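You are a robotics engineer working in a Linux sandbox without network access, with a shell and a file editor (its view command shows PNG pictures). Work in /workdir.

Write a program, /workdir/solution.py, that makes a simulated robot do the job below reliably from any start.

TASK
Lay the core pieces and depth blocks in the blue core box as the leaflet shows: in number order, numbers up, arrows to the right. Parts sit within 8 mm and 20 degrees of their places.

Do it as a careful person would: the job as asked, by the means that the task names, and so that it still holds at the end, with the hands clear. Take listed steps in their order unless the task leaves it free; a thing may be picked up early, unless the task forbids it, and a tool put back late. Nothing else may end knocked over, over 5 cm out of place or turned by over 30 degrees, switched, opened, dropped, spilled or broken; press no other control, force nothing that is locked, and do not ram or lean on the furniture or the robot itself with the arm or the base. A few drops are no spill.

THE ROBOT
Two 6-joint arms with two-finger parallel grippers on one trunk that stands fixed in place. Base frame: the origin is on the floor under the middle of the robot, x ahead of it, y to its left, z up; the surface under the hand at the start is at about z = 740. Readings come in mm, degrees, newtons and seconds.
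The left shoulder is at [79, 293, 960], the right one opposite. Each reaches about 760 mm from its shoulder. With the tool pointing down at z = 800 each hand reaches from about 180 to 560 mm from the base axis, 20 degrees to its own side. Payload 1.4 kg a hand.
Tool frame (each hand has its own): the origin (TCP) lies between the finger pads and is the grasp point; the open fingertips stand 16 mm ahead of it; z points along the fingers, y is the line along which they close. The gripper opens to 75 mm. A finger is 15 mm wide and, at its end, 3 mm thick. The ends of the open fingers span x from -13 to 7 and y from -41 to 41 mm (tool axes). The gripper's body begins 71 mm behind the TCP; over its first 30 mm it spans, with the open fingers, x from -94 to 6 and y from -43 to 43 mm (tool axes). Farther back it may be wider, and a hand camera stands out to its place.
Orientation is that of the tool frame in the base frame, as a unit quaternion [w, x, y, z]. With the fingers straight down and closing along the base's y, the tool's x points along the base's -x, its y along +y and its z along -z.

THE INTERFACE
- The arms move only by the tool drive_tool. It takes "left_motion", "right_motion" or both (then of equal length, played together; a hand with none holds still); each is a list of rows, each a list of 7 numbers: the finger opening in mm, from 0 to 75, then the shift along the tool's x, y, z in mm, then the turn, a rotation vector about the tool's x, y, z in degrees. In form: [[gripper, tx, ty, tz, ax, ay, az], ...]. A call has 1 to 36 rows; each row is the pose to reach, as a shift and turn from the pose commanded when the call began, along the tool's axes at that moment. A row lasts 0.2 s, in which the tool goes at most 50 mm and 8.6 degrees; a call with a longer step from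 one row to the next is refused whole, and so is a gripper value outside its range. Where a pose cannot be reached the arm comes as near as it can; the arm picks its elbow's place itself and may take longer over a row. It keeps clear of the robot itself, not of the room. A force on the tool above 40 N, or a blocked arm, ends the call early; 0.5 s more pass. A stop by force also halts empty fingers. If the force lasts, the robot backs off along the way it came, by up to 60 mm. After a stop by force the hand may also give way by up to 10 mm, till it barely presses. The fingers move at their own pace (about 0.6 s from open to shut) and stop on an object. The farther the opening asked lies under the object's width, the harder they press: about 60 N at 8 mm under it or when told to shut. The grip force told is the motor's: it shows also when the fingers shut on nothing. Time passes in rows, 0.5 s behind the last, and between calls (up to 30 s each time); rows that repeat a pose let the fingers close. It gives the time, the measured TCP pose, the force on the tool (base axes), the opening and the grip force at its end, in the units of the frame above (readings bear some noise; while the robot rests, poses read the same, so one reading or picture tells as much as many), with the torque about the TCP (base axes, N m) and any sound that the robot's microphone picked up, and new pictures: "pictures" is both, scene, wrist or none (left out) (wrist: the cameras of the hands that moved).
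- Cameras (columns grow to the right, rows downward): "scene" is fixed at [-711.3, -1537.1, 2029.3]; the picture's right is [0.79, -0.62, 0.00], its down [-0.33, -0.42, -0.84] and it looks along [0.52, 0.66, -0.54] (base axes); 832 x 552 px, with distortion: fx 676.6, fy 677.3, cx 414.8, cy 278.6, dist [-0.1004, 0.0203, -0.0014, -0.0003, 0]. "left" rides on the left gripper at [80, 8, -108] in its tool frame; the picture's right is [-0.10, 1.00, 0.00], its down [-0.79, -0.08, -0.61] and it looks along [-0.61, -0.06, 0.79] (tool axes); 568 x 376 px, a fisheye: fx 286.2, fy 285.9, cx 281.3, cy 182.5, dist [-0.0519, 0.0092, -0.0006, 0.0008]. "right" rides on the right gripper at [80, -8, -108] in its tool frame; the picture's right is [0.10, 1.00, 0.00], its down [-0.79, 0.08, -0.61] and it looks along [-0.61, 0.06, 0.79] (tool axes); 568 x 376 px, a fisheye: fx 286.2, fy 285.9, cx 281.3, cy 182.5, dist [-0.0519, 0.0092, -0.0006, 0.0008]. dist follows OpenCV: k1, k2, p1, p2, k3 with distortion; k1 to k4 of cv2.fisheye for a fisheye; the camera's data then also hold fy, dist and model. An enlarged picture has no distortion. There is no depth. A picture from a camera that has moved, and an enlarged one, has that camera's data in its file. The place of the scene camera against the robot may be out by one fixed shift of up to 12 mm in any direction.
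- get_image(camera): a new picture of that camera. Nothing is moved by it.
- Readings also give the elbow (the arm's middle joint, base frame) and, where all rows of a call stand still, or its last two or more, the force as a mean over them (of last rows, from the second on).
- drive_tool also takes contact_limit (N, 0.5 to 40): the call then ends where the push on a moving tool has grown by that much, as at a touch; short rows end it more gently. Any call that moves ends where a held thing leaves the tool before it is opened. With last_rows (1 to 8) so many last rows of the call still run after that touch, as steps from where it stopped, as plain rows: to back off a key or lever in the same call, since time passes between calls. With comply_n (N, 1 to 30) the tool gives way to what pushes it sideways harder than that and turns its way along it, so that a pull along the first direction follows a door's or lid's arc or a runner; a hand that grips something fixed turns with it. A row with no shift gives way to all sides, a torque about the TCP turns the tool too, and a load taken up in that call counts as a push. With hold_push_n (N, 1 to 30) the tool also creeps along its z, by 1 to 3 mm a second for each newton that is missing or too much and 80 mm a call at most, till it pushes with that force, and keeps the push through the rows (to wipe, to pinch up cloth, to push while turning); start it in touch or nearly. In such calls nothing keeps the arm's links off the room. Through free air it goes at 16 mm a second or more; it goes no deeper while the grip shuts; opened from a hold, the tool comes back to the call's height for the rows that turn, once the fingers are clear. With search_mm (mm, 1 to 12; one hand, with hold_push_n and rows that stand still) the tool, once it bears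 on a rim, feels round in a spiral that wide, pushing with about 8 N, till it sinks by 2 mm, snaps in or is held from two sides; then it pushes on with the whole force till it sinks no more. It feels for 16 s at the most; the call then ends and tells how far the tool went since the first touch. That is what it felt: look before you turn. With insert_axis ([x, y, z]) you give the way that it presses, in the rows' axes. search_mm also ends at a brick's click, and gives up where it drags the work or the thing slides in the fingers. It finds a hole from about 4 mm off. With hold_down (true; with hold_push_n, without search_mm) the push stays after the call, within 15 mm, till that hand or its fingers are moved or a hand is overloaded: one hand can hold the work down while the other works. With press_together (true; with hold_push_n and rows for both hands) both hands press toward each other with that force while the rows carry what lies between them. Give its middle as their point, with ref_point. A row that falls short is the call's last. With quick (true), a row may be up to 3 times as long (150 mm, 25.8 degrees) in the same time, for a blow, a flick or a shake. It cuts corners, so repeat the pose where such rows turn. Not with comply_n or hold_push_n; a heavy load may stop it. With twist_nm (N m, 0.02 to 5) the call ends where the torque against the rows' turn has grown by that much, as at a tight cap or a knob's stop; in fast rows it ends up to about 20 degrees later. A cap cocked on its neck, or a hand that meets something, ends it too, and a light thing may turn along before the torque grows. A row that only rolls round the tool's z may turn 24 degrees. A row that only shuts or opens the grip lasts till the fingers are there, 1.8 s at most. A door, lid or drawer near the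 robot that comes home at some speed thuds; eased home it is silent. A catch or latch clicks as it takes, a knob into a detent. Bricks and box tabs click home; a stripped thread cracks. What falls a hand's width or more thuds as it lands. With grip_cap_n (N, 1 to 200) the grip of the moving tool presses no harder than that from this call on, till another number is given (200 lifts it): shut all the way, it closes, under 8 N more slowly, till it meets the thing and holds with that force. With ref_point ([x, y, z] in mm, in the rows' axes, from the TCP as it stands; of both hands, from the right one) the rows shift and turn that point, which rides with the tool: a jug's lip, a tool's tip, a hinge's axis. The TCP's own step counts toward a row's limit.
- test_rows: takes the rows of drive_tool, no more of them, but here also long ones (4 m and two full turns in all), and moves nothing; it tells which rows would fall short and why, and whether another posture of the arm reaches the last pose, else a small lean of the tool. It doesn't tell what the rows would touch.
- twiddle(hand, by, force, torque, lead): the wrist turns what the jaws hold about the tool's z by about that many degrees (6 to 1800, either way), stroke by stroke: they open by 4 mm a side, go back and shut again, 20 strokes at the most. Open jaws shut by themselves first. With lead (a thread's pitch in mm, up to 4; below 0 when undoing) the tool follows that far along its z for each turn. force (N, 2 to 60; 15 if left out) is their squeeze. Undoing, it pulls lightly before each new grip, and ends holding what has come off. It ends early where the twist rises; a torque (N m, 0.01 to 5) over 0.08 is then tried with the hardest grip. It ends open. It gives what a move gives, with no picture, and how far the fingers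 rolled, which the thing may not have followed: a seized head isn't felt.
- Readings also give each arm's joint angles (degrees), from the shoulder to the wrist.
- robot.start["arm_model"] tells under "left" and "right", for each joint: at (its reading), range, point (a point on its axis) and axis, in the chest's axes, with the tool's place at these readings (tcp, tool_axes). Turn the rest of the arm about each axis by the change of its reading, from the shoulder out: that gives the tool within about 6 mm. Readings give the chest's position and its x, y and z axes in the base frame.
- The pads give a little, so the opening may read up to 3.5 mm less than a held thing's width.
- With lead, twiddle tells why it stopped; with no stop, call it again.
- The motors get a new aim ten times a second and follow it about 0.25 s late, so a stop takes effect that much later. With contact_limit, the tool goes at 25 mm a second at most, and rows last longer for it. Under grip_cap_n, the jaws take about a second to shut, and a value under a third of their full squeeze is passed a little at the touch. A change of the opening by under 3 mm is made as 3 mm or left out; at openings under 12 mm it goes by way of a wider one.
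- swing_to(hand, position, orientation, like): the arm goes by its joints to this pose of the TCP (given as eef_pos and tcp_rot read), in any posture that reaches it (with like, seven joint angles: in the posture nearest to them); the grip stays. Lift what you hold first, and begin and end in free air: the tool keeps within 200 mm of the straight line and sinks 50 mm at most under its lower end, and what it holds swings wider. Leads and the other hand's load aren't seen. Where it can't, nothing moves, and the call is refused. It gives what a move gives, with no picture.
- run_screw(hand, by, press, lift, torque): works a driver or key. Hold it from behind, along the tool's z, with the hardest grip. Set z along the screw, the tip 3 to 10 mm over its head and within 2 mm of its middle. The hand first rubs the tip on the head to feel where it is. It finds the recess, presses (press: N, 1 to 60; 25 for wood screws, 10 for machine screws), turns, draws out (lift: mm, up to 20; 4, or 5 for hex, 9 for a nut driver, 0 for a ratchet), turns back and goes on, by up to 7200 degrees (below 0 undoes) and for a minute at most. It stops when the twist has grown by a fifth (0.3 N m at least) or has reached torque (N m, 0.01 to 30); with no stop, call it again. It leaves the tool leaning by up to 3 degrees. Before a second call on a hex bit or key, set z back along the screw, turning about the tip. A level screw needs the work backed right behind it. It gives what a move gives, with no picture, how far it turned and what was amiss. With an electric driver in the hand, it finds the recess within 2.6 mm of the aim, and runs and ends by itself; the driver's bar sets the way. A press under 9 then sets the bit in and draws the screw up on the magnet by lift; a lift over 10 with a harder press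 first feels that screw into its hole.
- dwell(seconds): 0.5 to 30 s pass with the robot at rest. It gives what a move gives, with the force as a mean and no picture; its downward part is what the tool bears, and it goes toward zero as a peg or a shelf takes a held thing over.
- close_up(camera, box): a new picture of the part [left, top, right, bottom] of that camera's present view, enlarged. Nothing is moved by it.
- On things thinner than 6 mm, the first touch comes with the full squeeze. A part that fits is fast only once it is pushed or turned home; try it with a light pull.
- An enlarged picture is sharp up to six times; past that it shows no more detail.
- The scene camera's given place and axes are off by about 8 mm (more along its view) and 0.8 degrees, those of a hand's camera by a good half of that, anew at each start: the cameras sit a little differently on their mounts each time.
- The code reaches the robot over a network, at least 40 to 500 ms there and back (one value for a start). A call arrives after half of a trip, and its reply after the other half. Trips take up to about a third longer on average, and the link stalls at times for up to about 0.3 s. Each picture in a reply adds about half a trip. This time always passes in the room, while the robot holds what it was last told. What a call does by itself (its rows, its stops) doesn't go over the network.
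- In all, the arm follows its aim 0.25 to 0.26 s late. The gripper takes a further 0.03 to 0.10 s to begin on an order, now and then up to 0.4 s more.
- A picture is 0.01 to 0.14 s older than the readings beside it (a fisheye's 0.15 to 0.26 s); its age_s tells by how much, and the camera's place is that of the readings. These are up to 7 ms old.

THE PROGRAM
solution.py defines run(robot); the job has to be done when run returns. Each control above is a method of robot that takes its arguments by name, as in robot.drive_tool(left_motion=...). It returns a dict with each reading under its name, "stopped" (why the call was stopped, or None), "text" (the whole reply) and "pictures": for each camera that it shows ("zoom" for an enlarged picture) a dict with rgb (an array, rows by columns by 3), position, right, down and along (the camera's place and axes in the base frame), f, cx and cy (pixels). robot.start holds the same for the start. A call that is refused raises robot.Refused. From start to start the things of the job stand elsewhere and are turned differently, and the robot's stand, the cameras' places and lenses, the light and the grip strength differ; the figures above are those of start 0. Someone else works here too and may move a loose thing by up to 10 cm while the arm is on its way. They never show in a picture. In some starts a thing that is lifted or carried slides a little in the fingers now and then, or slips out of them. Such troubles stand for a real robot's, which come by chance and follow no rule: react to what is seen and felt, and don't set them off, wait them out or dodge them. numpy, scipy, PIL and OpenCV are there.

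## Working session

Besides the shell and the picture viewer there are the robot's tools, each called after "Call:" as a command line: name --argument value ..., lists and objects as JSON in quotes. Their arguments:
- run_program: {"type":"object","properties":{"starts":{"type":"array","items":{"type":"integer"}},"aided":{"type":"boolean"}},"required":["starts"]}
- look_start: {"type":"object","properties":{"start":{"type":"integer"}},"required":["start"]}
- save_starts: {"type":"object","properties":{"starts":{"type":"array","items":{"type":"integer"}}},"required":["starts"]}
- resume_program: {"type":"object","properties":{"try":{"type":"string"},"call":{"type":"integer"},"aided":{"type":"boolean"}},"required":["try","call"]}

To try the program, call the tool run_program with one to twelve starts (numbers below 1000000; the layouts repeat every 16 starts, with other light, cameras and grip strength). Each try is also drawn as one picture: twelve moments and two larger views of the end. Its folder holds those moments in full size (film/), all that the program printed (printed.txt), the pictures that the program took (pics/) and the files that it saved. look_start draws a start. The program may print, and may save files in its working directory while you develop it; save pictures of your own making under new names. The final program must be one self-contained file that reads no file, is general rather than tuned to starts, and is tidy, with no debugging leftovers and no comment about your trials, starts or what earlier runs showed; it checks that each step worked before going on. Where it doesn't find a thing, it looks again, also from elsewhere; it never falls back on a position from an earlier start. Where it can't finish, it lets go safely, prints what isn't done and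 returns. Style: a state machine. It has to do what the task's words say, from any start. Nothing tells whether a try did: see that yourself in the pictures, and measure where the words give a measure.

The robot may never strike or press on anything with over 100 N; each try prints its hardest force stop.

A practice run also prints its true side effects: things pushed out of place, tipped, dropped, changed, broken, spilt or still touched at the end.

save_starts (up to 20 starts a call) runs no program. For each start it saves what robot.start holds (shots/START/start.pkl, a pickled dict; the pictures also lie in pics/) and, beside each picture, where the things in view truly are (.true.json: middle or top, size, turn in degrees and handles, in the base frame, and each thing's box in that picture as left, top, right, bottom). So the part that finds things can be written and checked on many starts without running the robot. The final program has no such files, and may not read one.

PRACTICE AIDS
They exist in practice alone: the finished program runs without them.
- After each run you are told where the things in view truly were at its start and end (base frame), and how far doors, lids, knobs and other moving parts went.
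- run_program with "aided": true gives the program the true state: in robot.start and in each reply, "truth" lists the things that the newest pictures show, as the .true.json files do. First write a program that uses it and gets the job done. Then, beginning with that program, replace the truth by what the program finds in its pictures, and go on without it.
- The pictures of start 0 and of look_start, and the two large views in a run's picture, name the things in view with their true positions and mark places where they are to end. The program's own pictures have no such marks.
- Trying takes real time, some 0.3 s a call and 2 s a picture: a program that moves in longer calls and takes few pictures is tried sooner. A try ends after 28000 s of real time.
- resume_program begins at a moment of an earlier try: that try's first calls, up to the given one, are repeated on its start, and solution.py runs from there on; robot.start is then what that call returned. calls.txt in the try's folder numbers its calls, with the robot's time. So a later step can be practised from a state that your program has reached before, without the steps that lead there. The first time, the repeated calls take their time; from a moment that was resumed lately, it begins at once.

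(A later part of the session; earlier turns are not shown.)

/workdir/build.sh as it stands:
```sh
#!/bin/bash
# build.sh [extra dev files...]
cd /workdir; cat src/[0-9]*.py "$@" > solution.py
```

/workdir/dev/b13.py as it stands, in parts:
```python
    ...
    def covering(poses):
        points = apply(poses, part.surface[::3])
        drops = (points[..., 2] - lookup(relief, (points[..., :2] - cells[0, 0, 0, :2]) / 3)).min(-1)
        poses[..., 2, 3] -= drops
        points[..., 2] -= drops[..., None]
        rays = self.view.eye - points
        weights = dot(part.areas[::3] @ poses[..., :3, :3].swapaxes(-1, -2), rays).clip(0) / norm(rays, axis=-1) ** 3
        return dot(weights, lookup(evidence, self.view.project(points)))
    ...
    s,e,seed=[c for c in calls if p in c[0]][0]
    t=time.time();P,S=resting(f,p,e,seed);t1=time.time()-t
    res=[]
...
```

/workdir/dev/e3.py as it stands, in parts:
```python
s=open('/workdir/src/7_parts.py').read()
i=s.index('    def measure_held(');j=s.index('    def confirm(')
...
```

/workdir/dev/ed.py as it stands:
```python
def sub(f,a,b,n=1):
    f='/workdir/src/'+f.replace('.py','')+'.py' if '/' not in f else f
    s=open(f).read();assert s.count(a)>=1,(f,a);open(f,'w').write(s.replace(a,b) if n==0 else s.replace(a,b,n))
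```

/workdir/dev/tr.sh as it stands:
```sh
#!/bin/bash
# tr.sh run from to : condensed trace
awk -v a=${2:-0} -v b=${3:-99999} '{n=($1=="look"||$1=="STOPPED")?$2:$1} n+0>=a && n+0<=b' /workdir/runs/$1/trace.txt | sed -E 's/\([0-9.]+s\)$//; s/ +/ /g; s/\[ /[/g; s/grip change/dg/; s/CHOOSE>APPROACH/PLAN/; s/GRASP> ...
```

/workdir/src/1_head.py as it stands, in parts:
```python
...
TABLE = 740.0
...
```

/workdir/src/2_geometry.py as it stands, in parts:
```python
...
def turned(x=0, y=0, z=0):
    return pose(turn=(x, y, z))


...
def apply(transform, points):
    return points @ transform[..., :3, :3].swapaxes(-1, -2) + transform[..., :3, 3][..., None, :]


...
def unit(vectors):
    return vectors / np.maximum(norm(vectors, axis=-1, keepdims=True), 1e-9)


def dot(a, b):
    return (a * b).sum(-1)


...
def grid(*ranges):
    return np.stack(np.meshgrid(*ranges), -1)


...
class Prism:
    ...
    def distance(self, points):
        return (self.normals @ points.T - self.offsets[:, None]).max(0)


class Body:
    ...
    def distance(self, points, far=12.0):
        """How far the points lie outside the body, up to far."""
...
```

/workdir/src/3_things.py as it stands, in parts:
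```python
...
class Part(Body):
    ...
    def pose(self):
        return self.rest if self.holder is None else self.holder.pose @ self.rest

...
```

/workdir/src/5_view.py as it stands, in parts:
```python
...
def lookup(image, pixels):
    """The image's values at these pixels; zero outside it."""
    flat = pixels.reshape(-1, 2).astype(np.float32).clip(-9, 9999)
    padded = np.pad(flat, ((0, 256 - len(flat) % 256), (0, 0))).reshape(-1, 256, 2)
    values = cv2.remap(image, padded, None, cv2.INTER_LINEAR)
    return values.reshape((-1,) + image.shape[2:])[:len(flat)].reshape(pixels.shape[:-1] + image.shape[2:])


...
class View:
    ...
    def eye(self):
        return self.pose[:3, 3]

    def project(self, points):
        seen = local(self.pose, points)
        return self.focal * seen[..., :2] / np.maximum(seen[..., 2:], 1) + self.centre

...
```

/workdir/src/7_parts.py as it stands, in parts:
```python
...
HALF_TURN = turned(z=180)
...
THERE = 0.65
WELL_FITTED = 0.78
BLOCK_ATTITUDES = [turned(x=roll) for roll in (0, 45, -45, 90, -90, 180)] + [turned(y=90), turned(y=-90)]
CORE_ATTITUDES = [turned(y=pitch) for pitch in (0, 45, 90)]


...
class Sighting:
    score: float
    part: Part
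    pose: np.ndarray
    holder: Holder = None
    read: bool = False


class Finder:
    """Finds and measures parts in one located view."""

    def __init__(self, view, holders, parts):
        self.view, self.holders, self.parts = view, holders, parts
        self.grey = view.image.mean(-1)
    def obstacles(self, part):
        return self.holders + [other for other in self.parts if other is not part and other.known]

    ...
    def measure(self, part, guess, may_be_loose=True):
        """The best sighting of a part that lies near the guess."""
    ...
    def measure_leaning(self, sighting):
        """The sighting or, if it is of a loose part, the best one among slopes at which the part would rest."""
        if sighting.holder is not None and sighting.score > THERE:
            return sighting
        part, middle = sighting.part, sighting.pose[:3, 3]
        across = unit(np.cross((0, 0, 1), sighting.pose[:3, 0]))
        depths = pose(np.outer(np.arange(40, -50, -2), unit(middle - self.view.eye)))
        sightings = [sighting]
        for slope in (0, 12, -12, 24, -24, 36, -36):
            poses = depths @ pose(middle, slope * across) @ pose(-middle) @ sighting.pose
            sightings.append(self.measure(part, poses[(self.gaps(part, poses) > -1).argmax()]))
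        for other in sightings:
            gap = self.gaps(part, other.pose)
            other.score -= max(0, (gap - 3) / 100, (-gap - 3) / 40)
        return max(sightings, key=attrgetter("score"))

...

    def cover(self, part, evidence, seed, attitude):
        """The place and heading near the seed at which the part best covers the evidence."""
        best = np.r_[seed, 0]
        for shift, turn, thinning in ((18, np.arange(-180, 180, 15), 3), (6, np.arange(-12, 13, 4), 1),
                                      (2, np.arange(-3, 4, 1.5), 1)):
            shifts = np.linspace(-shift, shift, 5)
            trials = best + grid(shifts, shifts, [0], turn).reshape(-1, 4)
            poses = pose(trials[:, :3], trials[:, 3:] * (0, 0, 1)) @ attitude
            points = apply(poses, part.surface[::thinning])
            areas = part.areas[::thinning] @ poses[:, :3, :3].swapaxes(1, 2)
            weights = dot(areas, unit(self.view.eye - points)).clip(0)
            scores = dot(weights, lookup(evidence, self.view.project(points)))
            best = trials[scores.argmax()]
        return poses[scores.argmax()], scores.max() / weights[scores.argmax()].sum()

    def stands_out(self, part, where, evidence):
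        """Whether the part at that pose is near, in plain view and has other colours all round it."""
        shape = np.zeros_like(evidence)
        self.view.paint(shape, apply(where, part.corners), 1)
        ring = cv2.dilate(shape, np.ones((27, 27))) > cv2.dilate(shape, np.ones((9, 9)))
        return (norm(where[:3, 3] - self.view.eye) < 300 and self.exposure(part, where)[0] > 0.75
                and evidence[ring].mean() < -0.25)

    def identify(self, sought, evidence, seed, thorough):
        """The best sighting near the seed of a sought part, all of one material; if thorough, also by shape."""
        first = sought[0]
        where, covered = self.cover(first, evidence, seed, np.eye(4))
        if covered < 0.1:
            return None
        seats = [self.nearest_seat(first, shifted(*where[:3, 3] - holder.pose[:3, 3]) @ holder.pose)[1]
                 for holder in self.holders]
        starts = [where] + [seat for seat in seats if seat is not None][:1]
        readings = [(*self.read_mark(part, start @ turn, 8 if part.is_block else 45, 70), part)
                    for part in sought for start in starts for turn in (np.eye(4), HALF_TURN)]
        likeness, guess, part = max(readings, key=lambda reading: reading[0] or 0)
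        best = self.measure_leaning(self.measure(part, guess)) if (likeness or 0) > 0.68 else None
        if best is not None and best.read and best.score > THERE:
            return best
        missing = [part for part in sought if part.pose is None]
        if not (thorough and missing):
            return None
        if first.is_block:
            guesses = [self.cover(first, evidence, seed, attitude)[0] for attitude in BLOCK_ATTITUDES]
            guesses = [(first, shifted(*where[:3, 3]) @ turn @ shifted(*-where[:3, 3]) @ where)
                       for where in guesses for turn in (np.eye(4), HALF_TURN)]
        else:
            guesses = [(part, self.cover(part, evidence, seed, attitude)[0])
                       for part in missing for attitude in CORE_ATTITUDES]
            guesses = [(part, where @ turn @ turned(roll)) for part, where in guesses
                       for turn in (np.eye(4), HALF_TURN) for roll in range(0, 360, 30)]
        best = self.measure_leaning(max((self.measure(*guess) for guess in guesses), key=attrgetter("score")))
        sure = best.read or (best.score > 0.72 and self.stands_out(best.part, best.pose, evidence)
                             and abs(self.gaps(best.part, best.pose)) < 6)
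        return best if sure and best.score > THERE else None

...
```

View /tmp/m.png

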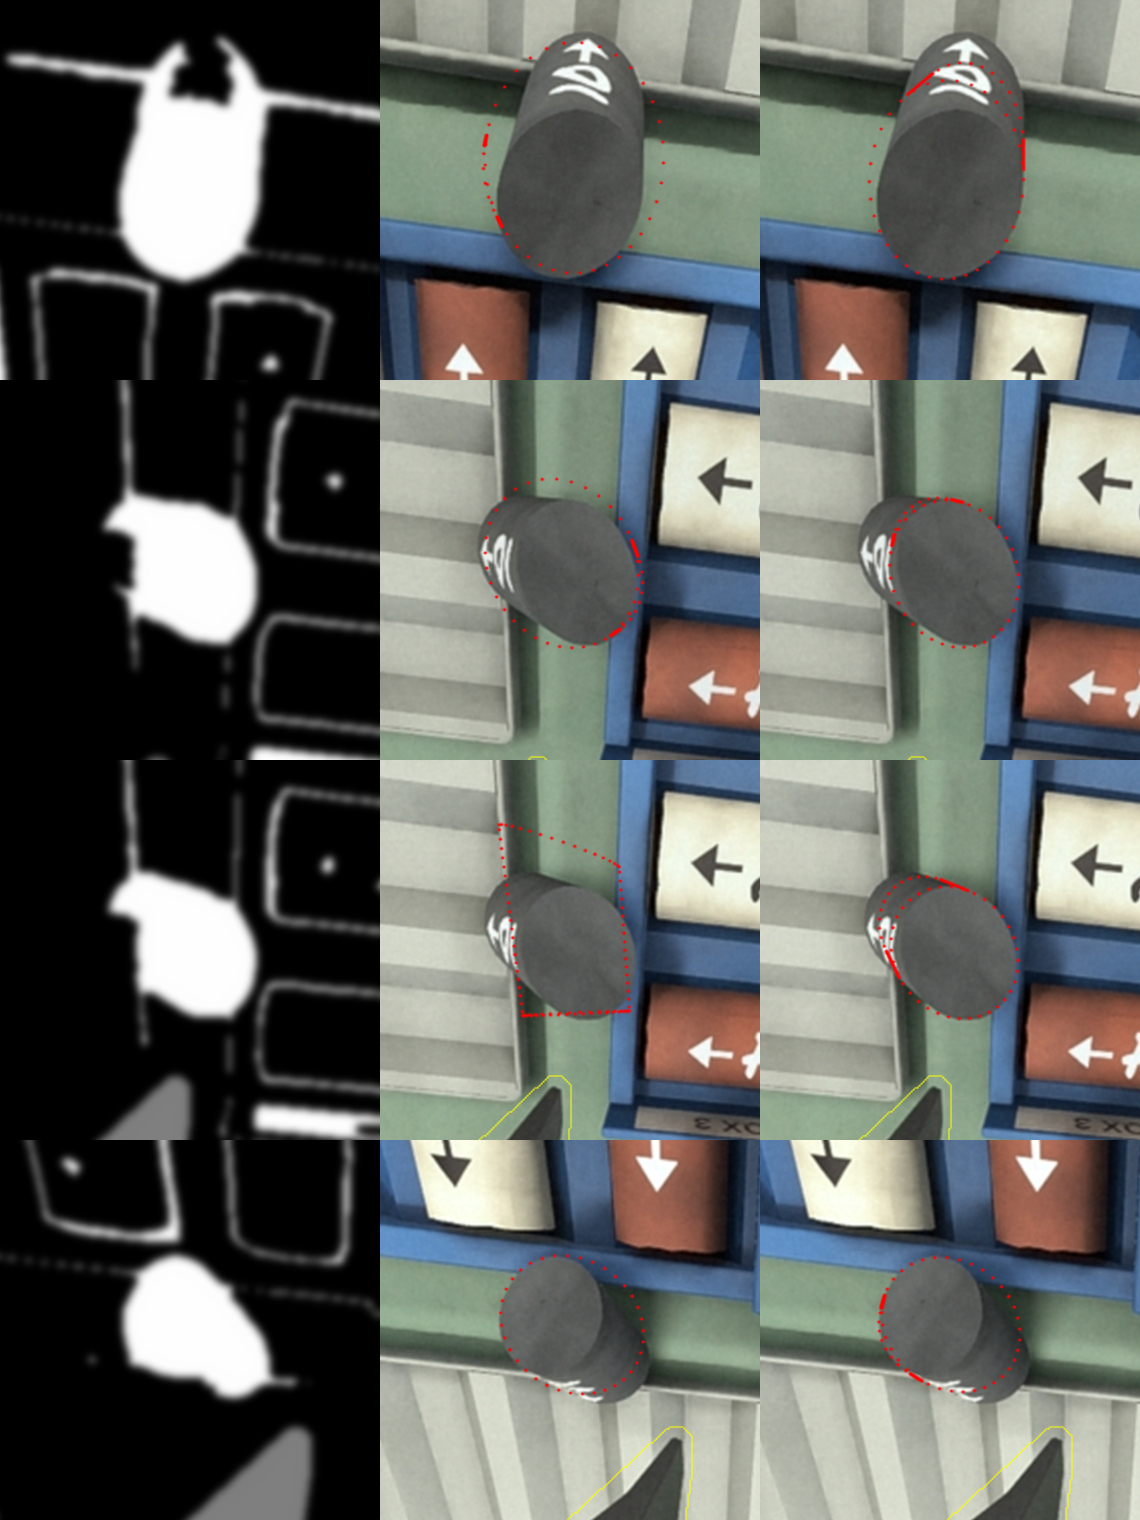

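```bash
cd /workdir; python3 - <<'E'
import sys; sys.path.insert(0,'dev')
from ed import *
sub('7_parts',"""            guesses = [(part, self.cover(part, evidence, seed, attitude)[0])
                       for part in missing for attitude in CORE_ATTITUDES]
""","""            guesses = [(part, self.cover(part, evidence, seed, np.eye(4))[0]) for part in missing]
""")
sub('7_parts',"""CORE_ATTITUDES = [turned(y=pitch) for pitch in (0, 45, 90)]
""","")
sub('7_parts',"""    def stands_out(self""",'''    def tumble(self, part, evidence, seed):
        """Poses near the seed, of any attitude but borne by what lies below, in which the part covers the evidence."""
        steps = np.arange(-90, 91, 3.0)
        cells = grid(seed[0] + steps, seed[1] + steps, TABLE + np.arange(0, 108, 3.0))
        solid = np.min([body.distance(cells, 2.0) for body in self.obstacles(part)], 0) < 1
        relief = np.where(solid, cells[..., 2], TABLE).max(-1).astype(np.float32)
        chance = np.random.default_rng(0)
        trials = pose(seed + chance.normal(0, 12, (4000, 1, 3)), chance.uniform(-180, 180, (4000, 1, 3)))
        for kept, step in ((120, 6), (90, 5), (60, 4), (40, 3), (40, 2), (40, 0)):
            points = apply(trials, part.surface)
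            below = lookup(relief, (points[..., :2] - cells[0, 0, 0, :2]) / 3)
            trials[..., 2, 3] -= (points[..., 2] - below).min(-1)
            scores = self.covering(part, trials, evidence)[0]
            poses = trials[np.arange(len(trials)), scores.argmax(1)][np.argsort(-scores.max(1))[:kept]]
            changes = step * chance.normal(0, 1, (2, kept, 24, 3))
            trials = poses[:, None] @ pose(changes[0], 3 * changes[1])
        return poses

    def stands_out(self''')
sub('7_parts',"""    def cover(self, part, evidence, seed, attitude):""",'''    def covering(self, part, poses, evidence, thinning=1):
        """By pose, the sum of the evidence over the part's image, and the size of that image."""
        points = apply(poses, part.surface[::thinning])
        areas = part.areas[::thinning] @ poses[..., :3, :3].swapaxes(-1, -2)
        rays = self.view.eye - points
        weights = dot(areas, rays).clip(0) / dot(rays, rays) ** 1.5
        return dot(weights, lookup(evidence, self.view.project(points))), weights.sum(-1)

    def cover(self, part, evidence, seed, attitude):''')
sub('7_parts',"""            points = apply(poses, part.surface[::thinning])
            areas = part.areas[::thinning] @ poses[:, :3, :3].swapaxes(1, 2)
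            weights = dot(areas, unit(self.view.eye - points)).clip(0)
            scores = dot(weights, lookup(evidence, self.view.project(points)))
            best = trials[scores.argmax()]
        return poses[scores.argmax()], scores.max() / weights[scores.argmax()].sum()
""","""            scores, sizes = self.covering(part, poses, evidence, thinning)
            best = trials[scores.argmax()]
        return poses[scores.argmax()], scores.max() / sizes[scores.argmax()]
""")
E
./build.sh dev/hook.py; cd dev; sed -i 's/P,S=resting(f,p,e,seed)/P=f.tumble(p,e,seed);S=f.covering(p,P,e)[0]/' b13.py; python3 b13.py 022_start45 512 514 516 518
```

```text
512 [ 390.3 -193.7  766. ] 0.8s 2.1s
   sil 3.57 10:[ 388.6 -195.6  787.6] y-89 r54 p-65 LOOSE
   sil 3.46 10:[ 388.8 -197.8  780.9] y-95 r91 p-56 LOOSE
   sil 3.46 10:[ 387.1 -196.5  786.7] y83 r116 p68 LOOSE
    0.93 0.94 True 10:[ 387.9 -200.6  779. ] y-90 r-3 p-60 LOOSE [1.  0.9] 1.2
    0.78 0.95 False 10:[ 392.6 -188.3  800. ] y172 r47 p84 LOOSE [1.  0.8] -1.8
    0.75 0.94 False 10:[ 387.9 -199.5  781.2] y-91 r59 p-59 LOOSE [1.  0.8] 2.1
    0.73 0.91 False 10:[ 387.9 -197.1  785.4] y-92 r77 p-57 LOOSE [1.  0.8] 1.7
514 [ 390.5 -197.   766. ] 0.7s 2.1s
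   sil 3.38 10:[ 388.  -196.3  784.1] y-88 r54 p-67 LOOSE
   sil 3.36 10:[ 387.4 -197.9  779.5] y-94 r46 p-64 LOOSE
   sil 3.35 10:[ 386.6 -198.8  780.7] y-111 r-147 p-70 LOOSE
    0.86 0.96 False 10:[ 388.2 -194.7  791.5] y100 r42 p73 LOOSE [1.  0.9] 0.8
    0.83 0.98 False 10:[ 389.9 -192.6  792.4] y-65 r91 p-72 LOOSE [1.  0.9] -0.8
    0.82 0.97 False 10:[ 389.6 -197.6  782. ] y-80 r43 p-67 LOOSE [1.  0.9] 1.3
    0.82 0.98 False 10:[ 387.8 -193.9  785.5] y86 r-41 p75 LOOSE [1.  0.9] -2.4
516 [ 394.1 -197.2  766. ] 0.8s 2.2s
   sil 3.45 10:[ 388.  -195.4  787.8] y95 r-50 p70 LOOSE
   sil 3.42 10:[ 389.6 -199.4  778.4] y-96 r-111 p-64 LOOSE
   sil 3.42 10:[ 389.3 -198.4  779.5] y-101 r-133 p-69 LOOSE
    0.84 0.98 False 10:[ 388.1 -200.8  779.4] y-91 r-68 p-61 LOOSE [1.  0.9] 1.0
    0.83 0.97 False 10:[ 387.9 -199.2  782.1] y-89 r15 p-62 LOOSE [1.  0.9] 1.8
    0.79 0.96 False 10:[ 388.1 -197.9  784.4] y89 r3 p61 LOOSE [1.  0.9] 2.5
    0.79 0.95 False 10:[ 388.2 -197.9  784.5] y89 r-155 p61 LOOSE [1.  0.9] 3.2
518 [ 378.5 -200.5  766. ] 0.7s 2.3s
   sil 3.07 10:[ 389.9 -198.2  782. ] y-106 r-37 p-67 LOOSE
   sil 3.04 10:[ 390.  -197.6  782.2] y-101 r-0 p-65 LOOSE
   sil 3.03 10:[ 388.5 -199.9  778.1] y-83 r19 p-60 LOOSE
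    0.86 0.96 False 10:[ 388.  -200.2  779.8] y-91 r3 p-61 LOOSE [1.  0.9] 1.7
    0.85 0.98 False 10:[ 388.  -200.2  779.8] y-91 r3 p-61 LOOSE [1.  0.9] 1.7
    0.83 0.99 False 10:[ 387.9 -200.   779.5] y-91 r6 p-62 LOOSE [1.  0.9] 0.9
    0.82 0.95 False 10:[ 387.2 -200.1  778.3] y-92 r5 p-62 LOOSE [1.  0.9] 0.2
```

View /tmp/m.png

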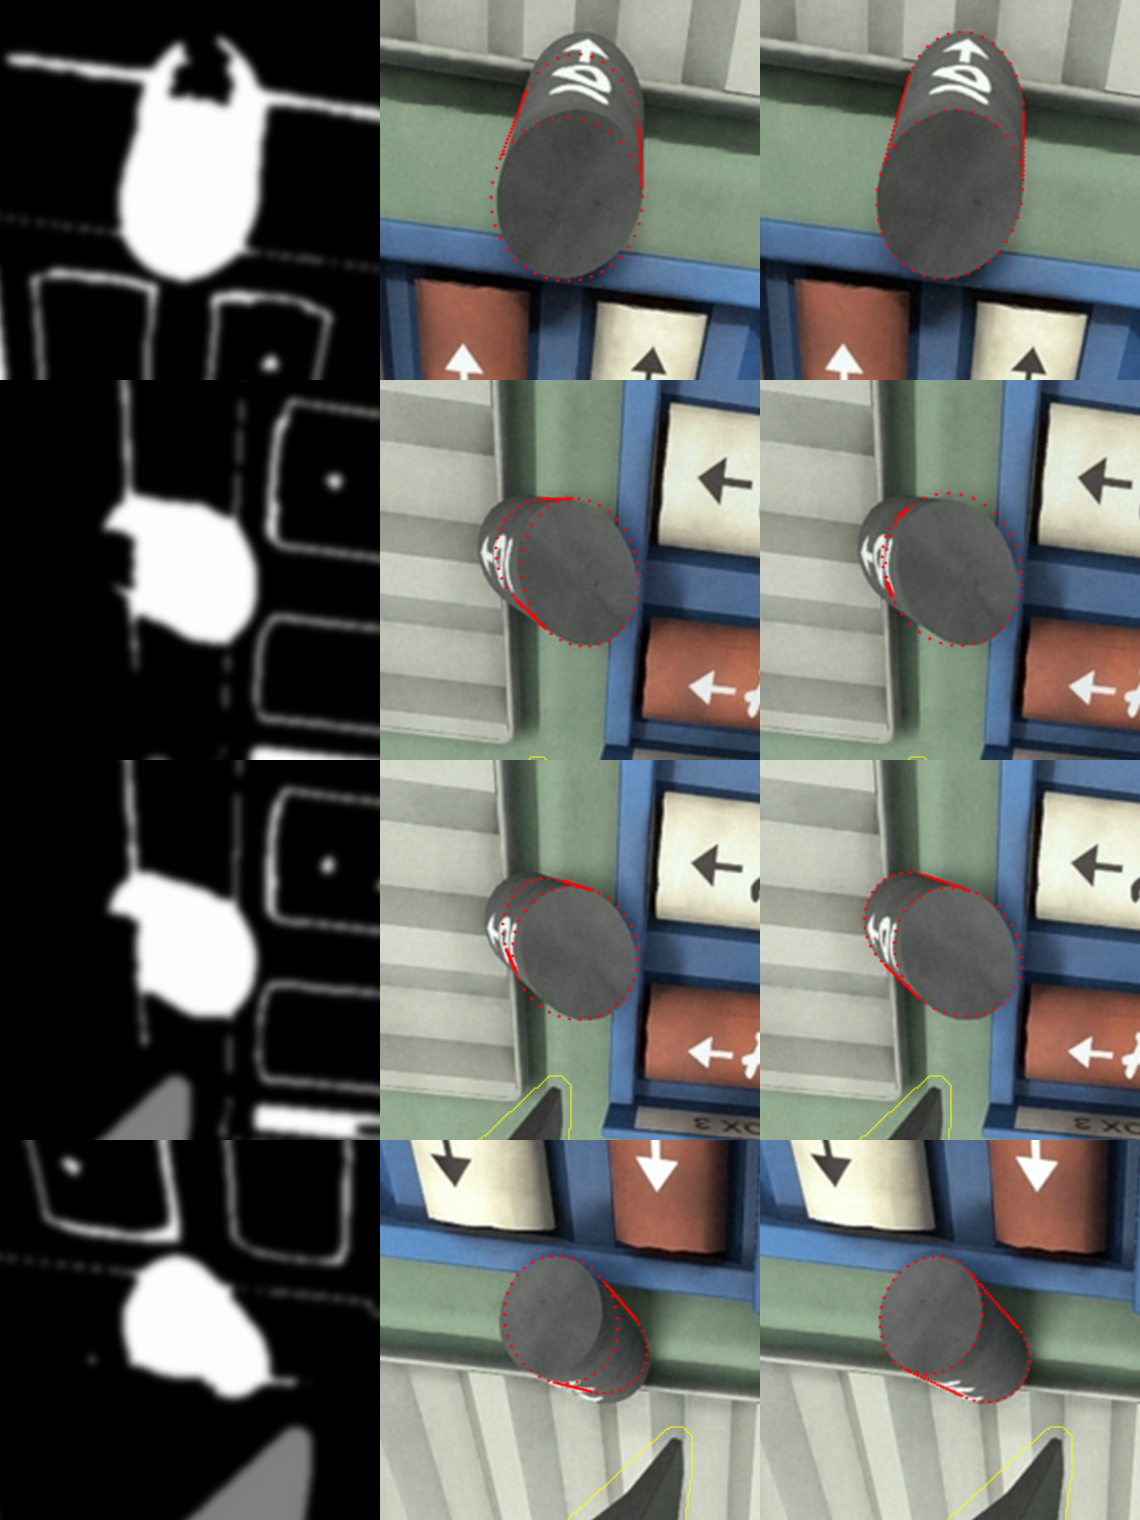

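```bash
cd /workdir; python3 - <<'E'
import sys; sys.path.insert(0,'dev')
from ed import *
s=open('src/7_parts.py').read()
a=s.index("        if first.is_block:\n            guesses = [self.cover(first");b=s.index("        sure = best.read or")
sub('7_parts',s[a:b],"""        shapes = [self.match_shape(part, evidence, seed) for part in missing]
        best = self.measure_leaning(max(shapes, key=attrgetter("score")))
""")
sub('7_parts',"""    def stands_out(self""",'''    def match_shape(self, part, evidence, seed):
        """The best sighting near the seed of a part that may lie any way, with its mark out of sight."""
        tumbled = max((self.measure(part, guess) for guess in self.tumble(part, evidence, seed)),
                      key=attrgetter("score"))
        if part.is_block:
            guesses = [self.cover(part, evidence, seed, attitude)[0] for attitude in BLOCK_ATTITUDES]
            guesses += [pose(where[:3, 3]) @ HALF_TURN @ pose(-where[:3, 3]) @ where for where in guesses]
        else:
            guesses = [where @ turn @ turned(roll) for where in (self.cover(part, evidence, seed)[0], tumbled.pose)
                       for turn in (np.eye(4), HALF_TURN) for roll in range(0, 360, 30)]
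        return max([self.measure(part, guess) for guess in guesses] + [tumbled], key=attrgetter("score"))

    def stands_out(self''')
sub('7_parts',"def cover(self, part, evidence, seed, attitude):","def cover(self, part, evidence, seed, attitude=np.eye(4)):")
sub('7_parts',"self.cover(first, evidence, seed, np.eye(4))","self.cover(first, evidence, seed)")
E
./build.sh dev/hook.py; cd dev; python3 rp.py 022_start45 512 514 516 518 541 553| sed -E 's/[0-9.]+:\[[^;]*p-?[01](;|$)//g'; timeout 560 python3 b8.py /tmp/sol_022.py 022
```

```text
512 True doubt ['9'] 5.0s       10:[ 387.9 -200.5  779.7] y-90 r-0 p-60 LOOSE
514 True doubt [] 5.5s       10:[ 387.1 -193.4  791.1] y93 r45 p75 LOOSE GUESS
516 True doubt [] 4.8s       10:[ 388.  -200.6  779.3] y-91 r-5 p-60 LOOSE GUESS
518 True doubt [] 5.2s   10:[ 388.  -200.2  779.8] y-91 r3 p-61 LOOSE GUESS
541 True doubt [] 12.0s 10:[ 388.6 -201.6  780.9] y-91 r-1 p-61 LOOSE
553 True doubt [] 4.7s 10:[ 388.8 -201.5  780.9] y-91 r-1 p-61 LOOSE
022_start33 17
 187 4:[400.5 -79.8 770.1] y-90 r126 p-0 GUESS => 4:[400.7 -80. 770.4] y-90 r137 p-0 GUESS (3.9>11.7s)
022_start39 20
 254 6:[413.3 107.3 769.6] y-89 r117 p-0 GUESS => 6:[413.2 115.6 769.7] y91 r82 p-0 GUESS (4.1>10.1s)
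 262 6:[413.4 115.9 769.8] y91 r63 p-0 GUESS => 6:[413.3 115.1 770.2] y91 r70 p0 GUESS (4.3>12.5s)
 322 12.4:[ 392. -280.9 774.4] y-21 r180 p-84 LOOSE GUESS => 12.4:[ 390.4 -280.6 768.3] y175 r12 p-74 LOOSE GUESS (1.8>3.6s)
 325 12.4:? => 12.4:[ 389.1 -282.4 762.4] y177 r20 p-61 LOOSE (1.6>3.3s)
 328 12.4:[ 390.3 -280.6 764.4] y-180 r17 p-68 LOOSE => 12.4:[ 391.4 -279.6 774.1] y59 r-102 p-83 LOOSE GUESS (2.0>3.4s)
 444 12.7:? => 12.7:[445.3 127.6 801.7] y-98 r-140 p9 LOOSE GUESS (3.2>3.7s)
 446 12.7:? => 12.7:[444.6 127.7 798.2] y81 r48 p-10 LOOSE GUESS (2.7>3.8s)
 448 12.7:[447.8 130. 795.6] y-99 r42 p7 LOOSE GUESS => 12.7:[446.2 129.9 798.4] y-100 r-139 p9 LOOSE GUESS (1.7>4.1s)
 450 12.7:? => 12.7:[442. 130.3 798. ] y-97 r-52 p6 LOOSE GUESS (7.1>5.9s)
 454 12.7:[445.7 128.5 797.9] y-99 r-47 p10 LOOSE => 12.7:[445.9 128.8 800.8] y-98 r-140 p10 LOOSE GUESS (2.5>4.0s)
022_start45 30
 37 12.0:? => 12.0:[374.4 217.3 772.8] y94 r-88 p-47 LOOSE GUESS (3.0>3.8s)
 39 12.0:? => 12.0:[374.1 214.9 775.2] y-83 r-4 p32 LOOSE (3.5>4.6s)
 41 12.0:[374.8 213.5 771.3] y-78 r-98 p78 LOOSE GUESS => 12.0:[374.6 215.6 775.4] y-84 r-2 p54 LOOSE GUESS (3.1>4.6s)
 59 12.0:[373.8 219.1 775.6] y-84 r-90 p24 LOOSE GUESS => 12.0:[374. 216.2 774.7] y-83 r-6 p29 LOOSE (2.6>4.3s)
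 427 9:[301.1 278.5 764.8] y90 r-163 p-0 GUESS => 9:[301. 278.6 765.1] y90 r-173 p0 GUESS (2.1>7.8s)
 512 10:? => 10:[ 387.9 -200.5 779.7] y-90 r-0 p-60 LOOSE (7.5>4.8s)
 514 10:? => 10:[ 387.1 -193.4 791.1] y93 r45 p75 LOOSE GUESS (16.3>5.4s)
 516 10:? => 10:[ 388. -200.6 779.3] y-91 r-5 p-60 LOOSE GUESS (9.0>4.9s)
 518 10:? => 10:[ 388. -200.2 779.8] y-91 r3 p-61 LOOSE GUESS (13.4>5.7s)
 522 10:? => 10:[ 387.7 -201.5 779.3] y-91 r-0 p-60 LOOSE (11.2>5.6s)
 526 10:? => 10:[ 388.1 -201.5 780.6] y-90 r1 p-61 LOOSE (10.9>12.5s)
022_start51 24
 50 1:[ 377.5 -203. 765.4] y-90 r91 p0 GUESS => 1:[ 377.5 -204.9 765.4] y-90 r-67 p0 GUESS (3.8>9.9s)
 351 11:? => 11:[297.3 -92.9 783.3] y-157 r-76 p20 LOOSE GUESS (5.3>5.5s)
 353 11:? => 11:[297.4 -92.6 783.6] y-157 r-76 p20 LOOSE GUESS (5.5>6.0s)
 355 11:? => 11:[297.3 -93. 783.8] y-157 r-80 p21 LOOSE GUESS (6.5>5.9s)
 358 11:[290.4 -93.3 791. ] y39 r64 p15 LOOSE GUESS => 11:[297.4 -92.9 783.1] y-157 r-76 p20 LOOSE GUESS (3.3>5.3s)
 387 11:? => 11:[297.3 -92.7 782.9] y-157 r-77 p21 LOOSE (11.8>13.9s)
 389 11:? => 11:[297.3 -93.3 783.3] y-157 r-76 p20 LOOSE GUESS (5.4>5.0s)
 391 11:[294.8 -94.1 787.7] y-157 r98 p12 LOOSE GUESS => 11:[297.3 -92.7 783.4] y-157 r-76 p21 LOOSE GUESS (1.9>4.7s)
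 399 11:? => 11:[297.3 -92.7 784. ] y-157 r-76 p20 LOOSE GUESS (9.3>6.3s)
 401 11:? => 11:[297.3 -92.7 783.5] y-157 r-76 p20 LOOSE GUESS (5.9>6.0s)
 403 11:[296.9 -93. 784.1] y-157 r96 p20 LOOSE GUESS => 11:[297.2 -92.8 783.5] y-157 r-77 p20 LOOSE GUESS (2.3>5.3s)
```

```bash
cd /workdir/dev; W=200 ./tr.sh 022_start39 250 290 | grep -E "6:|GRASP"; echo; W=200 ./tr.sh 022_start51 46 85 | grep -E " 1:|GRASP"; python3 rp.py 022_start39 254 444 446 454 | cut -c1-60
```

```text
 look 251 left [0.76, 0.82] [0.2 -0.2 -0.3] 0.6s 6:[413.4 115.5 769.4] y91 r48 p-0 GUESS
251 REL 6:[413.4 115.5 769.4] y91 r48 p-0 GUESS off [-2.4 1.9 -4.9 6.1 0.2 -0.1] 
251 PLAN 6:[413.4 115.5 769.4] y91 r48 p-0 GUESS | left cost 7.0 relay -> [418. 116. 771.] r4  [-8. -0.] -> [34. 1.] 
 look 254 left [0.93, 0.82] [0.2 -0.8 0.1] 3.8s 6:[413.3 107.3 769.6] y-89 r117 p-0 GUESS
254 PLAN 6:[413.3 107.3 769.6] y-89 r117 p-0 GUESS | left cost 24.3 relay -> [403. 255. 766.] r57  [29. 0.] -> [29. 0.] 
259 GRASP>CHOOSE gap 48.0 dg [0. 0. 0. -0. -0. 0.] F [0.7, -1.3, -1.7] 
259 PLAN 6:[413.4 107.7 769.5] y-89 r114 p-0 GUESS | left cost 24.3 relay -> [416. 30. 771.] r54  [29. 0.] -> [29. 1.] 
 look 262 left [0.76, 0.75] [-0.7 -0.5 -0.2] 3.7s 6:[413.4 115.9 769.8] y91 r63 p-0 GUESS
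262 PLAN 6:[413.4 115.9 769.8] y91 r63 p-0 GUESS | left cost 10.7 relay -> [418. 116. 771.] r19  [-8. -0.] -> [34. 0.] 
268 GRASP>SHIFT gap 41.7 dg [0.8 -0. -0.6 0. 0.6 -0. ] F [3.0, 0.3, 8.1] 
 look 274 left [0.64, 0.74] [-1.1 0.6 -0.9] 0.9s 6:[412.6 114.7 769.7] y91 r20 p0
274 REL 6:[412.6 114.7 769.7] y91 r20 p0 off [-1.4 4.7 -3.3 1.9 -0.2 -0. ] 
274 PLAN 6:[412.6 114.7 769.7] y91 r20 p0 | left cost 3.5 relay -> [417. 115. 771.] r0  [0. -8.] -> [20. -8.] 
278 GRASP>SHIFT gap 41.7 dg [0.2 0. -0.4 -0.1 0.6 -0. ] F [1.4, 0.0, 4.8] 
 look 286 left [0.77, 0.82] [-0.8 0.6 -0.2] 0.4s 6:[413.6 115.1 769.2] y90 r-1 p0
286 REL 6:[413.6 115.1 769.2] y90 r-1 p0 off [0.4 4. -2. -1.4 -0. -0.3] 
286 PLAN 6:[413.6 115.1 769.2] y90 r-1 p0 | left cost 0.6 HOME -> [480. 55. 769.] r0  [0. -0.] -> [1. 0.] 

 look 50 right [0.95, 0.88] [0.3 0. -0. ] 3.0s 1:[377.5 -203. 765.4] y-90 r91 p0 GUESS
50 PLAN 1:[377.5 -203. 765.4] y-90 r91 p0 GUESS | right cost 18.2 relay -> [322. -37. 771.] r39  [20. 0.] -> [30. 0.] 
58 GRASP gap 41.5 dg [0.8 -0. -0.1 0. -0.1 0. ] F [-0.1, -1.1, 1.5] 
 look 70 right [0.88, 0.71] [0.5 -0.6 0.1] 0.8s 1:[320.4 -36.5 769.3] y91 r48 p0 GUESS
70 REL 1:[320.4 -36.5 769.3] y91 r48 p0 GUESS off [0.4 0.1 -2. 9.4 -0.1 0. ] 
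70 PLAN 1:[320.4 -36.5 769.3] y91 r48 p0 GUESS | right cost 7.8 relay -> [325. -36. 771.] r4  [-8. -0.] -> [34. 0.] 
 look 72 right [0.93, 0.73] [-0.1 0.6 0.1] 3.2s 1:[320.3 -36.9 769.4] y91 r-116 p0 GUESS
72 PLAN 1:[320.3 -36.9 769.4] y91 r-116 p0 GUESS | left cost 24.5 relay -> [300. 305. 766.] r-56  [29. 0.] -> [-29. -0.] 
80 GRASP gap 41.8 dg [-0.5 0. 0.1 0.2 0.1 0. ] F [-0.5, 1.7, 0.9] 
254 True doubt [] 7.9s 12.0:[545.6 157.6 769.3] y-89 r1 p1; 
444 True doubt ['5'] 2.9s 12.0:[549.1 156.7 769.3] y-91 r2 p
446 True doubt ['5'] 3.0s 6:[482.1  52.9 769.3] y-90 r2 p-0;
454 True doubt [] 2.9s 12.0:[549.6 156.6 769.5] y-89 r3 p0; 
```

View /tmp/m.png

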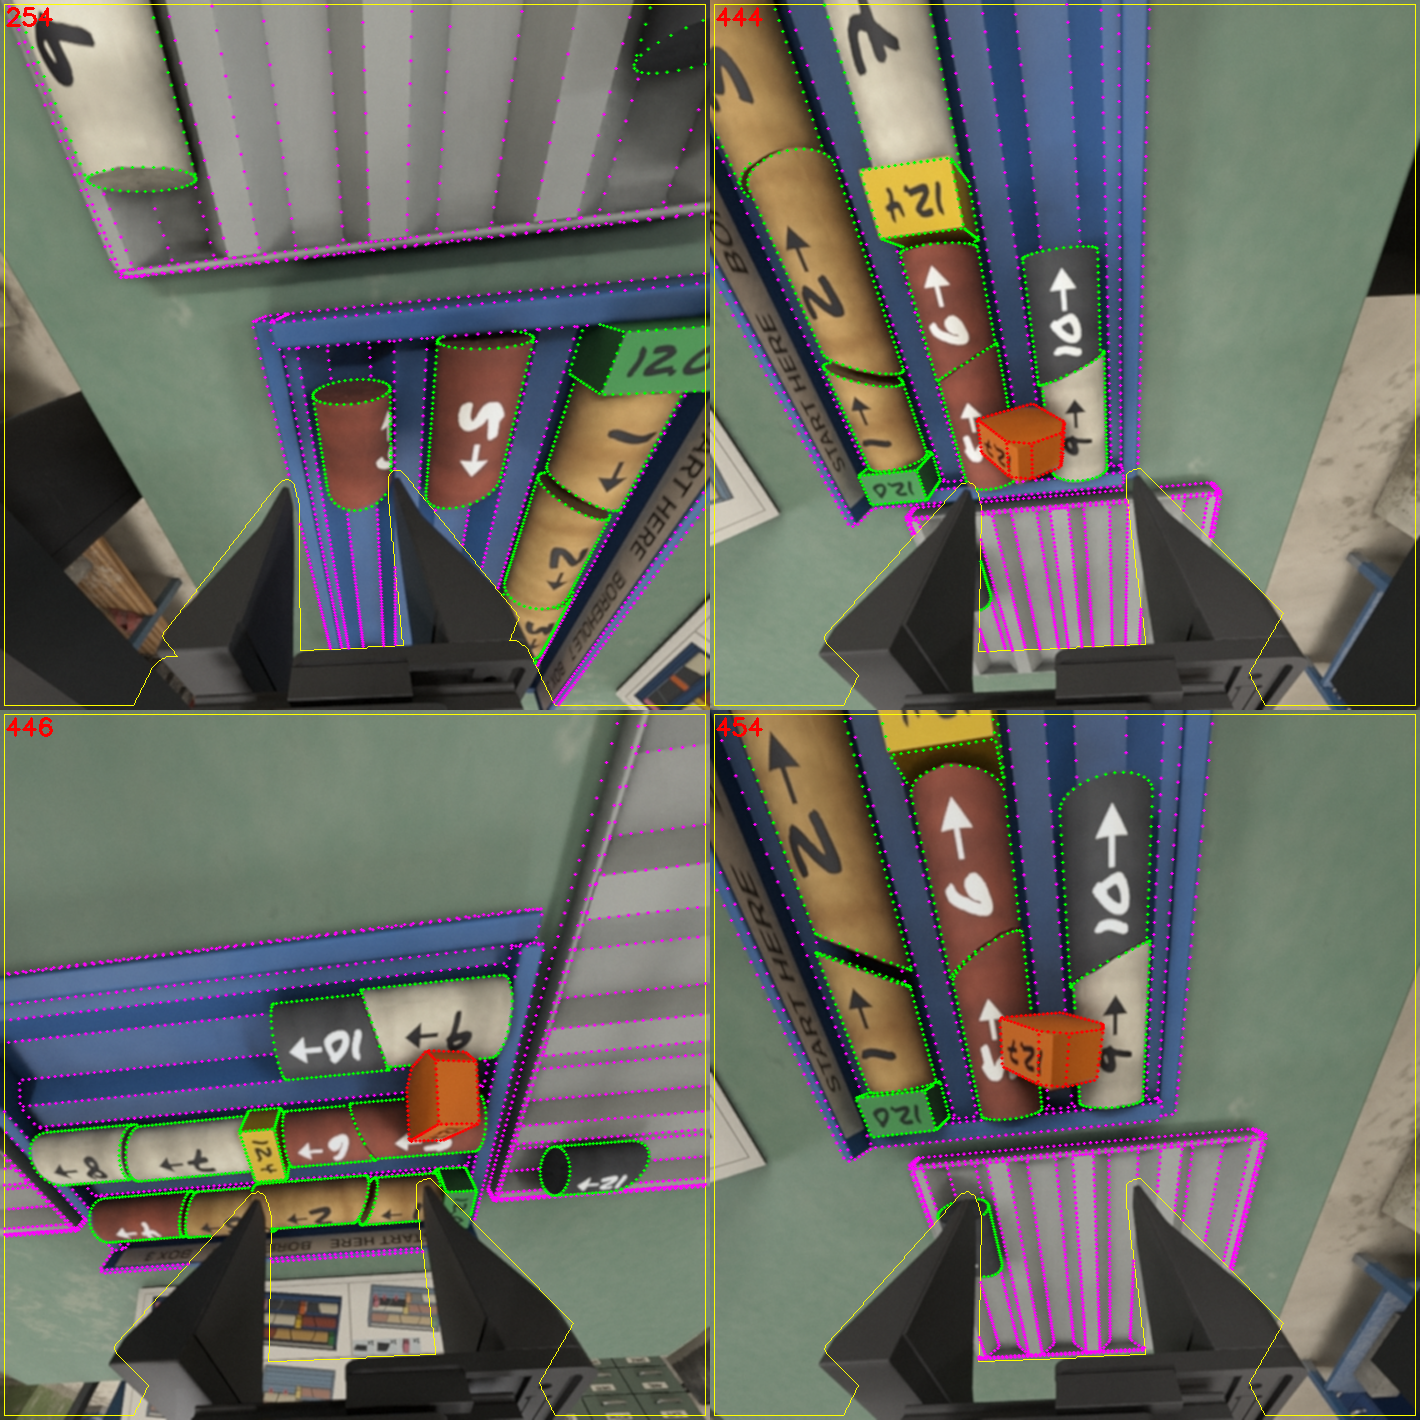

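```bash
cd /workdir; python3 - <<'E'
import sys; sys.path.insert(0,'dev')
from ed import *
s=open('src/7_parts.py').read()
a=s.index("    def match_shape(");b=s.index("    def stands_out(")
sub('7_parts',s[a:b],'''    def match_shape(self, part, evidence, seed):
        """The best sighting near the seed of a part that may lie any way, with its mark out of sight."""
        tumbled = best_of(self.measure(part, guess) for guess in self.tumble(part, evidence, seed))
        turns = [turn @ turned(roll) for turn in (np.eye(4), HALF_TURN)
                 for roll in range(0, 360, 45 if part.is_block else 30)]
        return best_of(self.measure_leaning(best_of(self.measure(part, where @ turn) for turn in turns))
                       for where in (self.cover(part, evidence, seed)[0], tumbled.pose))

''')
sub('7_parts',"""        shapes = [self.match_shape(part, evidence, seed) for part in missing]
        best = self.measure_leaning(max(shapes, key=attrgetter("score")))
""","""        best = best_of(self.match_shape(part, evidence, seed) for part in missing)
""")
sub('7_parts','''    read: bool = False

''','''    read: bool = False


def best_of(sightings):
    """The likeliest of the sightings; one whose mark was read counts for more."""
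    return max(sightings, key=lambda sighting: sighting.score + 0.15 * (sighting.read and sighting.score > THERE))

''')
sub('7_parts','return max(sightings, key=attrgetter("score"))','return best_of(sightings)')
sub('7_parts',"BLOCK_ATTITUDES = [turned(x=roll) for roll in (0, 45, -45, 90, -90, 180)] + [turned(y=90), turned(y=-90)]\n","")
sub('7_parts',"def cover(self, part, evidence, seed, attitude=np.eye(4)):","def cover(self, part, evidence, seed):")
sub('7_parts'," * (0, 0, 1)) @ attitude\n"," * (0, 0, 1))\n")
sub('7_parts',"The place and heading near the seed at which the part best covers the evidence.","The level pose near the seed in which the part best covers the evidence, and how well.")
E
grep -n attrgetter src/*; ./build.sh dev/hook.py; cd dev; (timeout 3000 python3 b8.py /tmp/sol_022.py '0[12][12789]' > /tmp/b8.txt 2>&1; echo done >> /tmp/b8.txt) & sleep 560; cat /tmp/b8.txt
```

```text
src/1_head.py:14:from operator import attrgetter, itemgetter
011_start0 8
011_start2 26
011_start6 30
011_start7 6
012_start2 1
012_start6 0
017_start19 0
017_start26 0
017_start29 0
017_start30 0
017_start31 0
018_start32 8
 129 2:[514.6 -56.6 769.2] y-87 r-38 p0 GUESS => 2:[515.2 -66.1 769.3] y-87 r121 p-0 GUESS (4.4>38.3s)
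018_start38 2
018_start42 0
019_start33 22
019_start39 30
 221 6:[509.1 76.7 789.3] y-96 r-62 p-11 LOOSE GUESS => 6:[509.2 78.3 793.1] y-96 r-57 p-19 LOOSE (3.3>5.0s)
 223 6:[506.8 77.8 793.3] y-93 r144 p-17 LOOSE GUESS => 6:[509.2 75.7 787.5] y-97 r126 p-10 LOOSE GUESS (5.4>5.2s)
 285 12.4:? => 12.4:[ 395.5 -287.5 771.6] y82 r-75 p79 LOOSE GUESS (2.7>6.8s)
 287 12.4:? => 12.4:[ 391.9 -287.5 774.2] y-122 r141 p-73 LOOSE GUESS (3.1>4.5s)
 289 12.4:[ 392.7 -286.2 764.4] y162 r-22 p-66 LOOSE => 12.4:[ 392.8 -287.4 763.7] y-179 r-1 p-68 LOOSE (1.0>3.2s)
 410 12.7:? => 12.7:[440. 128.2 795.3] y-90 r-44 p0 LOOSE (2.1>4.8s)
 412 12.7:[438.7 128.7 796.7] y-91 r-45 p-0 LOOSE => 12.7:[438.1 127.8 800.3] y91 r134 p-0 LOOSE GUESS (1.9>4.3s)
 414 12.7:? => 12.7:[436. 129.1 808. ] y-92 r113 p7 LOOSE GUESS (2.2>4.5s)
 424 12.7:? => 12.7:[439.2 126.9 805.9] y-94 r-152 p6 LOOSE GUESS (2.8>4.6s)
 453 12.7:? => 12.7:[436.9 127.4 807.5] y87 r-113 p-7 LOOSE GUESS (2.8>5.3s)
 457 12.7:? => 12.7:[439. 129.1 796.9] y-90 r-47 p2 LOOSE (2.3>4.7s)
 459 12.7:? => 12.7:[439.2 129.1 800.7] y90 r125 p-1 LOOSE GUESS (2.2>3.4s)
 461 12.7:[433.9 129.5 795.5] y-89 r-52 p1 LOOSE GUESS => 12.7:[439.1 125.9 794. ] y83 r48 p-8 LOOSE GUESS (6.2>9.2s)
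019_start44 28
 35 12.0:[416.9 167.2 765.2] y-90 r90 p-0 GUESS => 12.0:[415.9 167.3 766. ] y-91 r-44 p0 (1.9>8.3s)
 39 12.0:[419.4 168.7 765.7] y88 r42 p0 GUESS => 12.0:[416.6 168.3 774.2] y-90 r-151 p0 LOOSE GUESS (3.0>11.1s)
 45 12.0:? => 12.0:[415.6 168. 765.9] y-90 r-45 p1 (3.3>7.7s)
 47 12.0:[420. 167.9 765. ] y-91 r92 p-0 GUESS => 12.0:[422.9 167.8 765.2] y90 r-133 p0 GUESS (1.7>7.3s)
 173 5:[ 403.9 -207.4 792. ] y152 r-119 p-7 LOOSE GUESS => 5:[ 406.2 -209.5 785. ] y154 r-61 p-30 LOOSE GUESS (5.7>5.6s)
 175 5:? => 5:[ 405.9 -209.6 785.8] y154 r-58 p-29 LOOSE GUESS (6.2>5.9s)
 177 5:? => 5:[ 405.7 -209.7 785.2] y155 r-59 p-30 LOOSE GUESS (5.9>5.7s)
 179 5:? => 5:[ 406.1 -210.1 784.1] y154 r-64 p-29 LOOSE GUESS (5.5>5.6s)
 184 5:[ 400.4 -208.2 781.2] y164 r-58 p-16 LOOSE => 5:[ 401. -212.2 787.9] y159 r-63 p-24 LOOSE (4.1>1.2s)
 372 12:[422.4 264.9 765. ] y90 r-180 p0 GUESS => 12:[420.9 262.7 772.5] y90 r-143 p26 LOOSE GUESS (3.2>6.8s)
021_start50 1
021_start52 14
021_start53 0
021_start56 0
021_start57 5
 39 9:[232.9 221.5 765.1] y90 r-29 p0 GUESS => 9:[232.9 221.6 765. ] y90 r-1 p-0 GUESS (13.5>30.3s)
```

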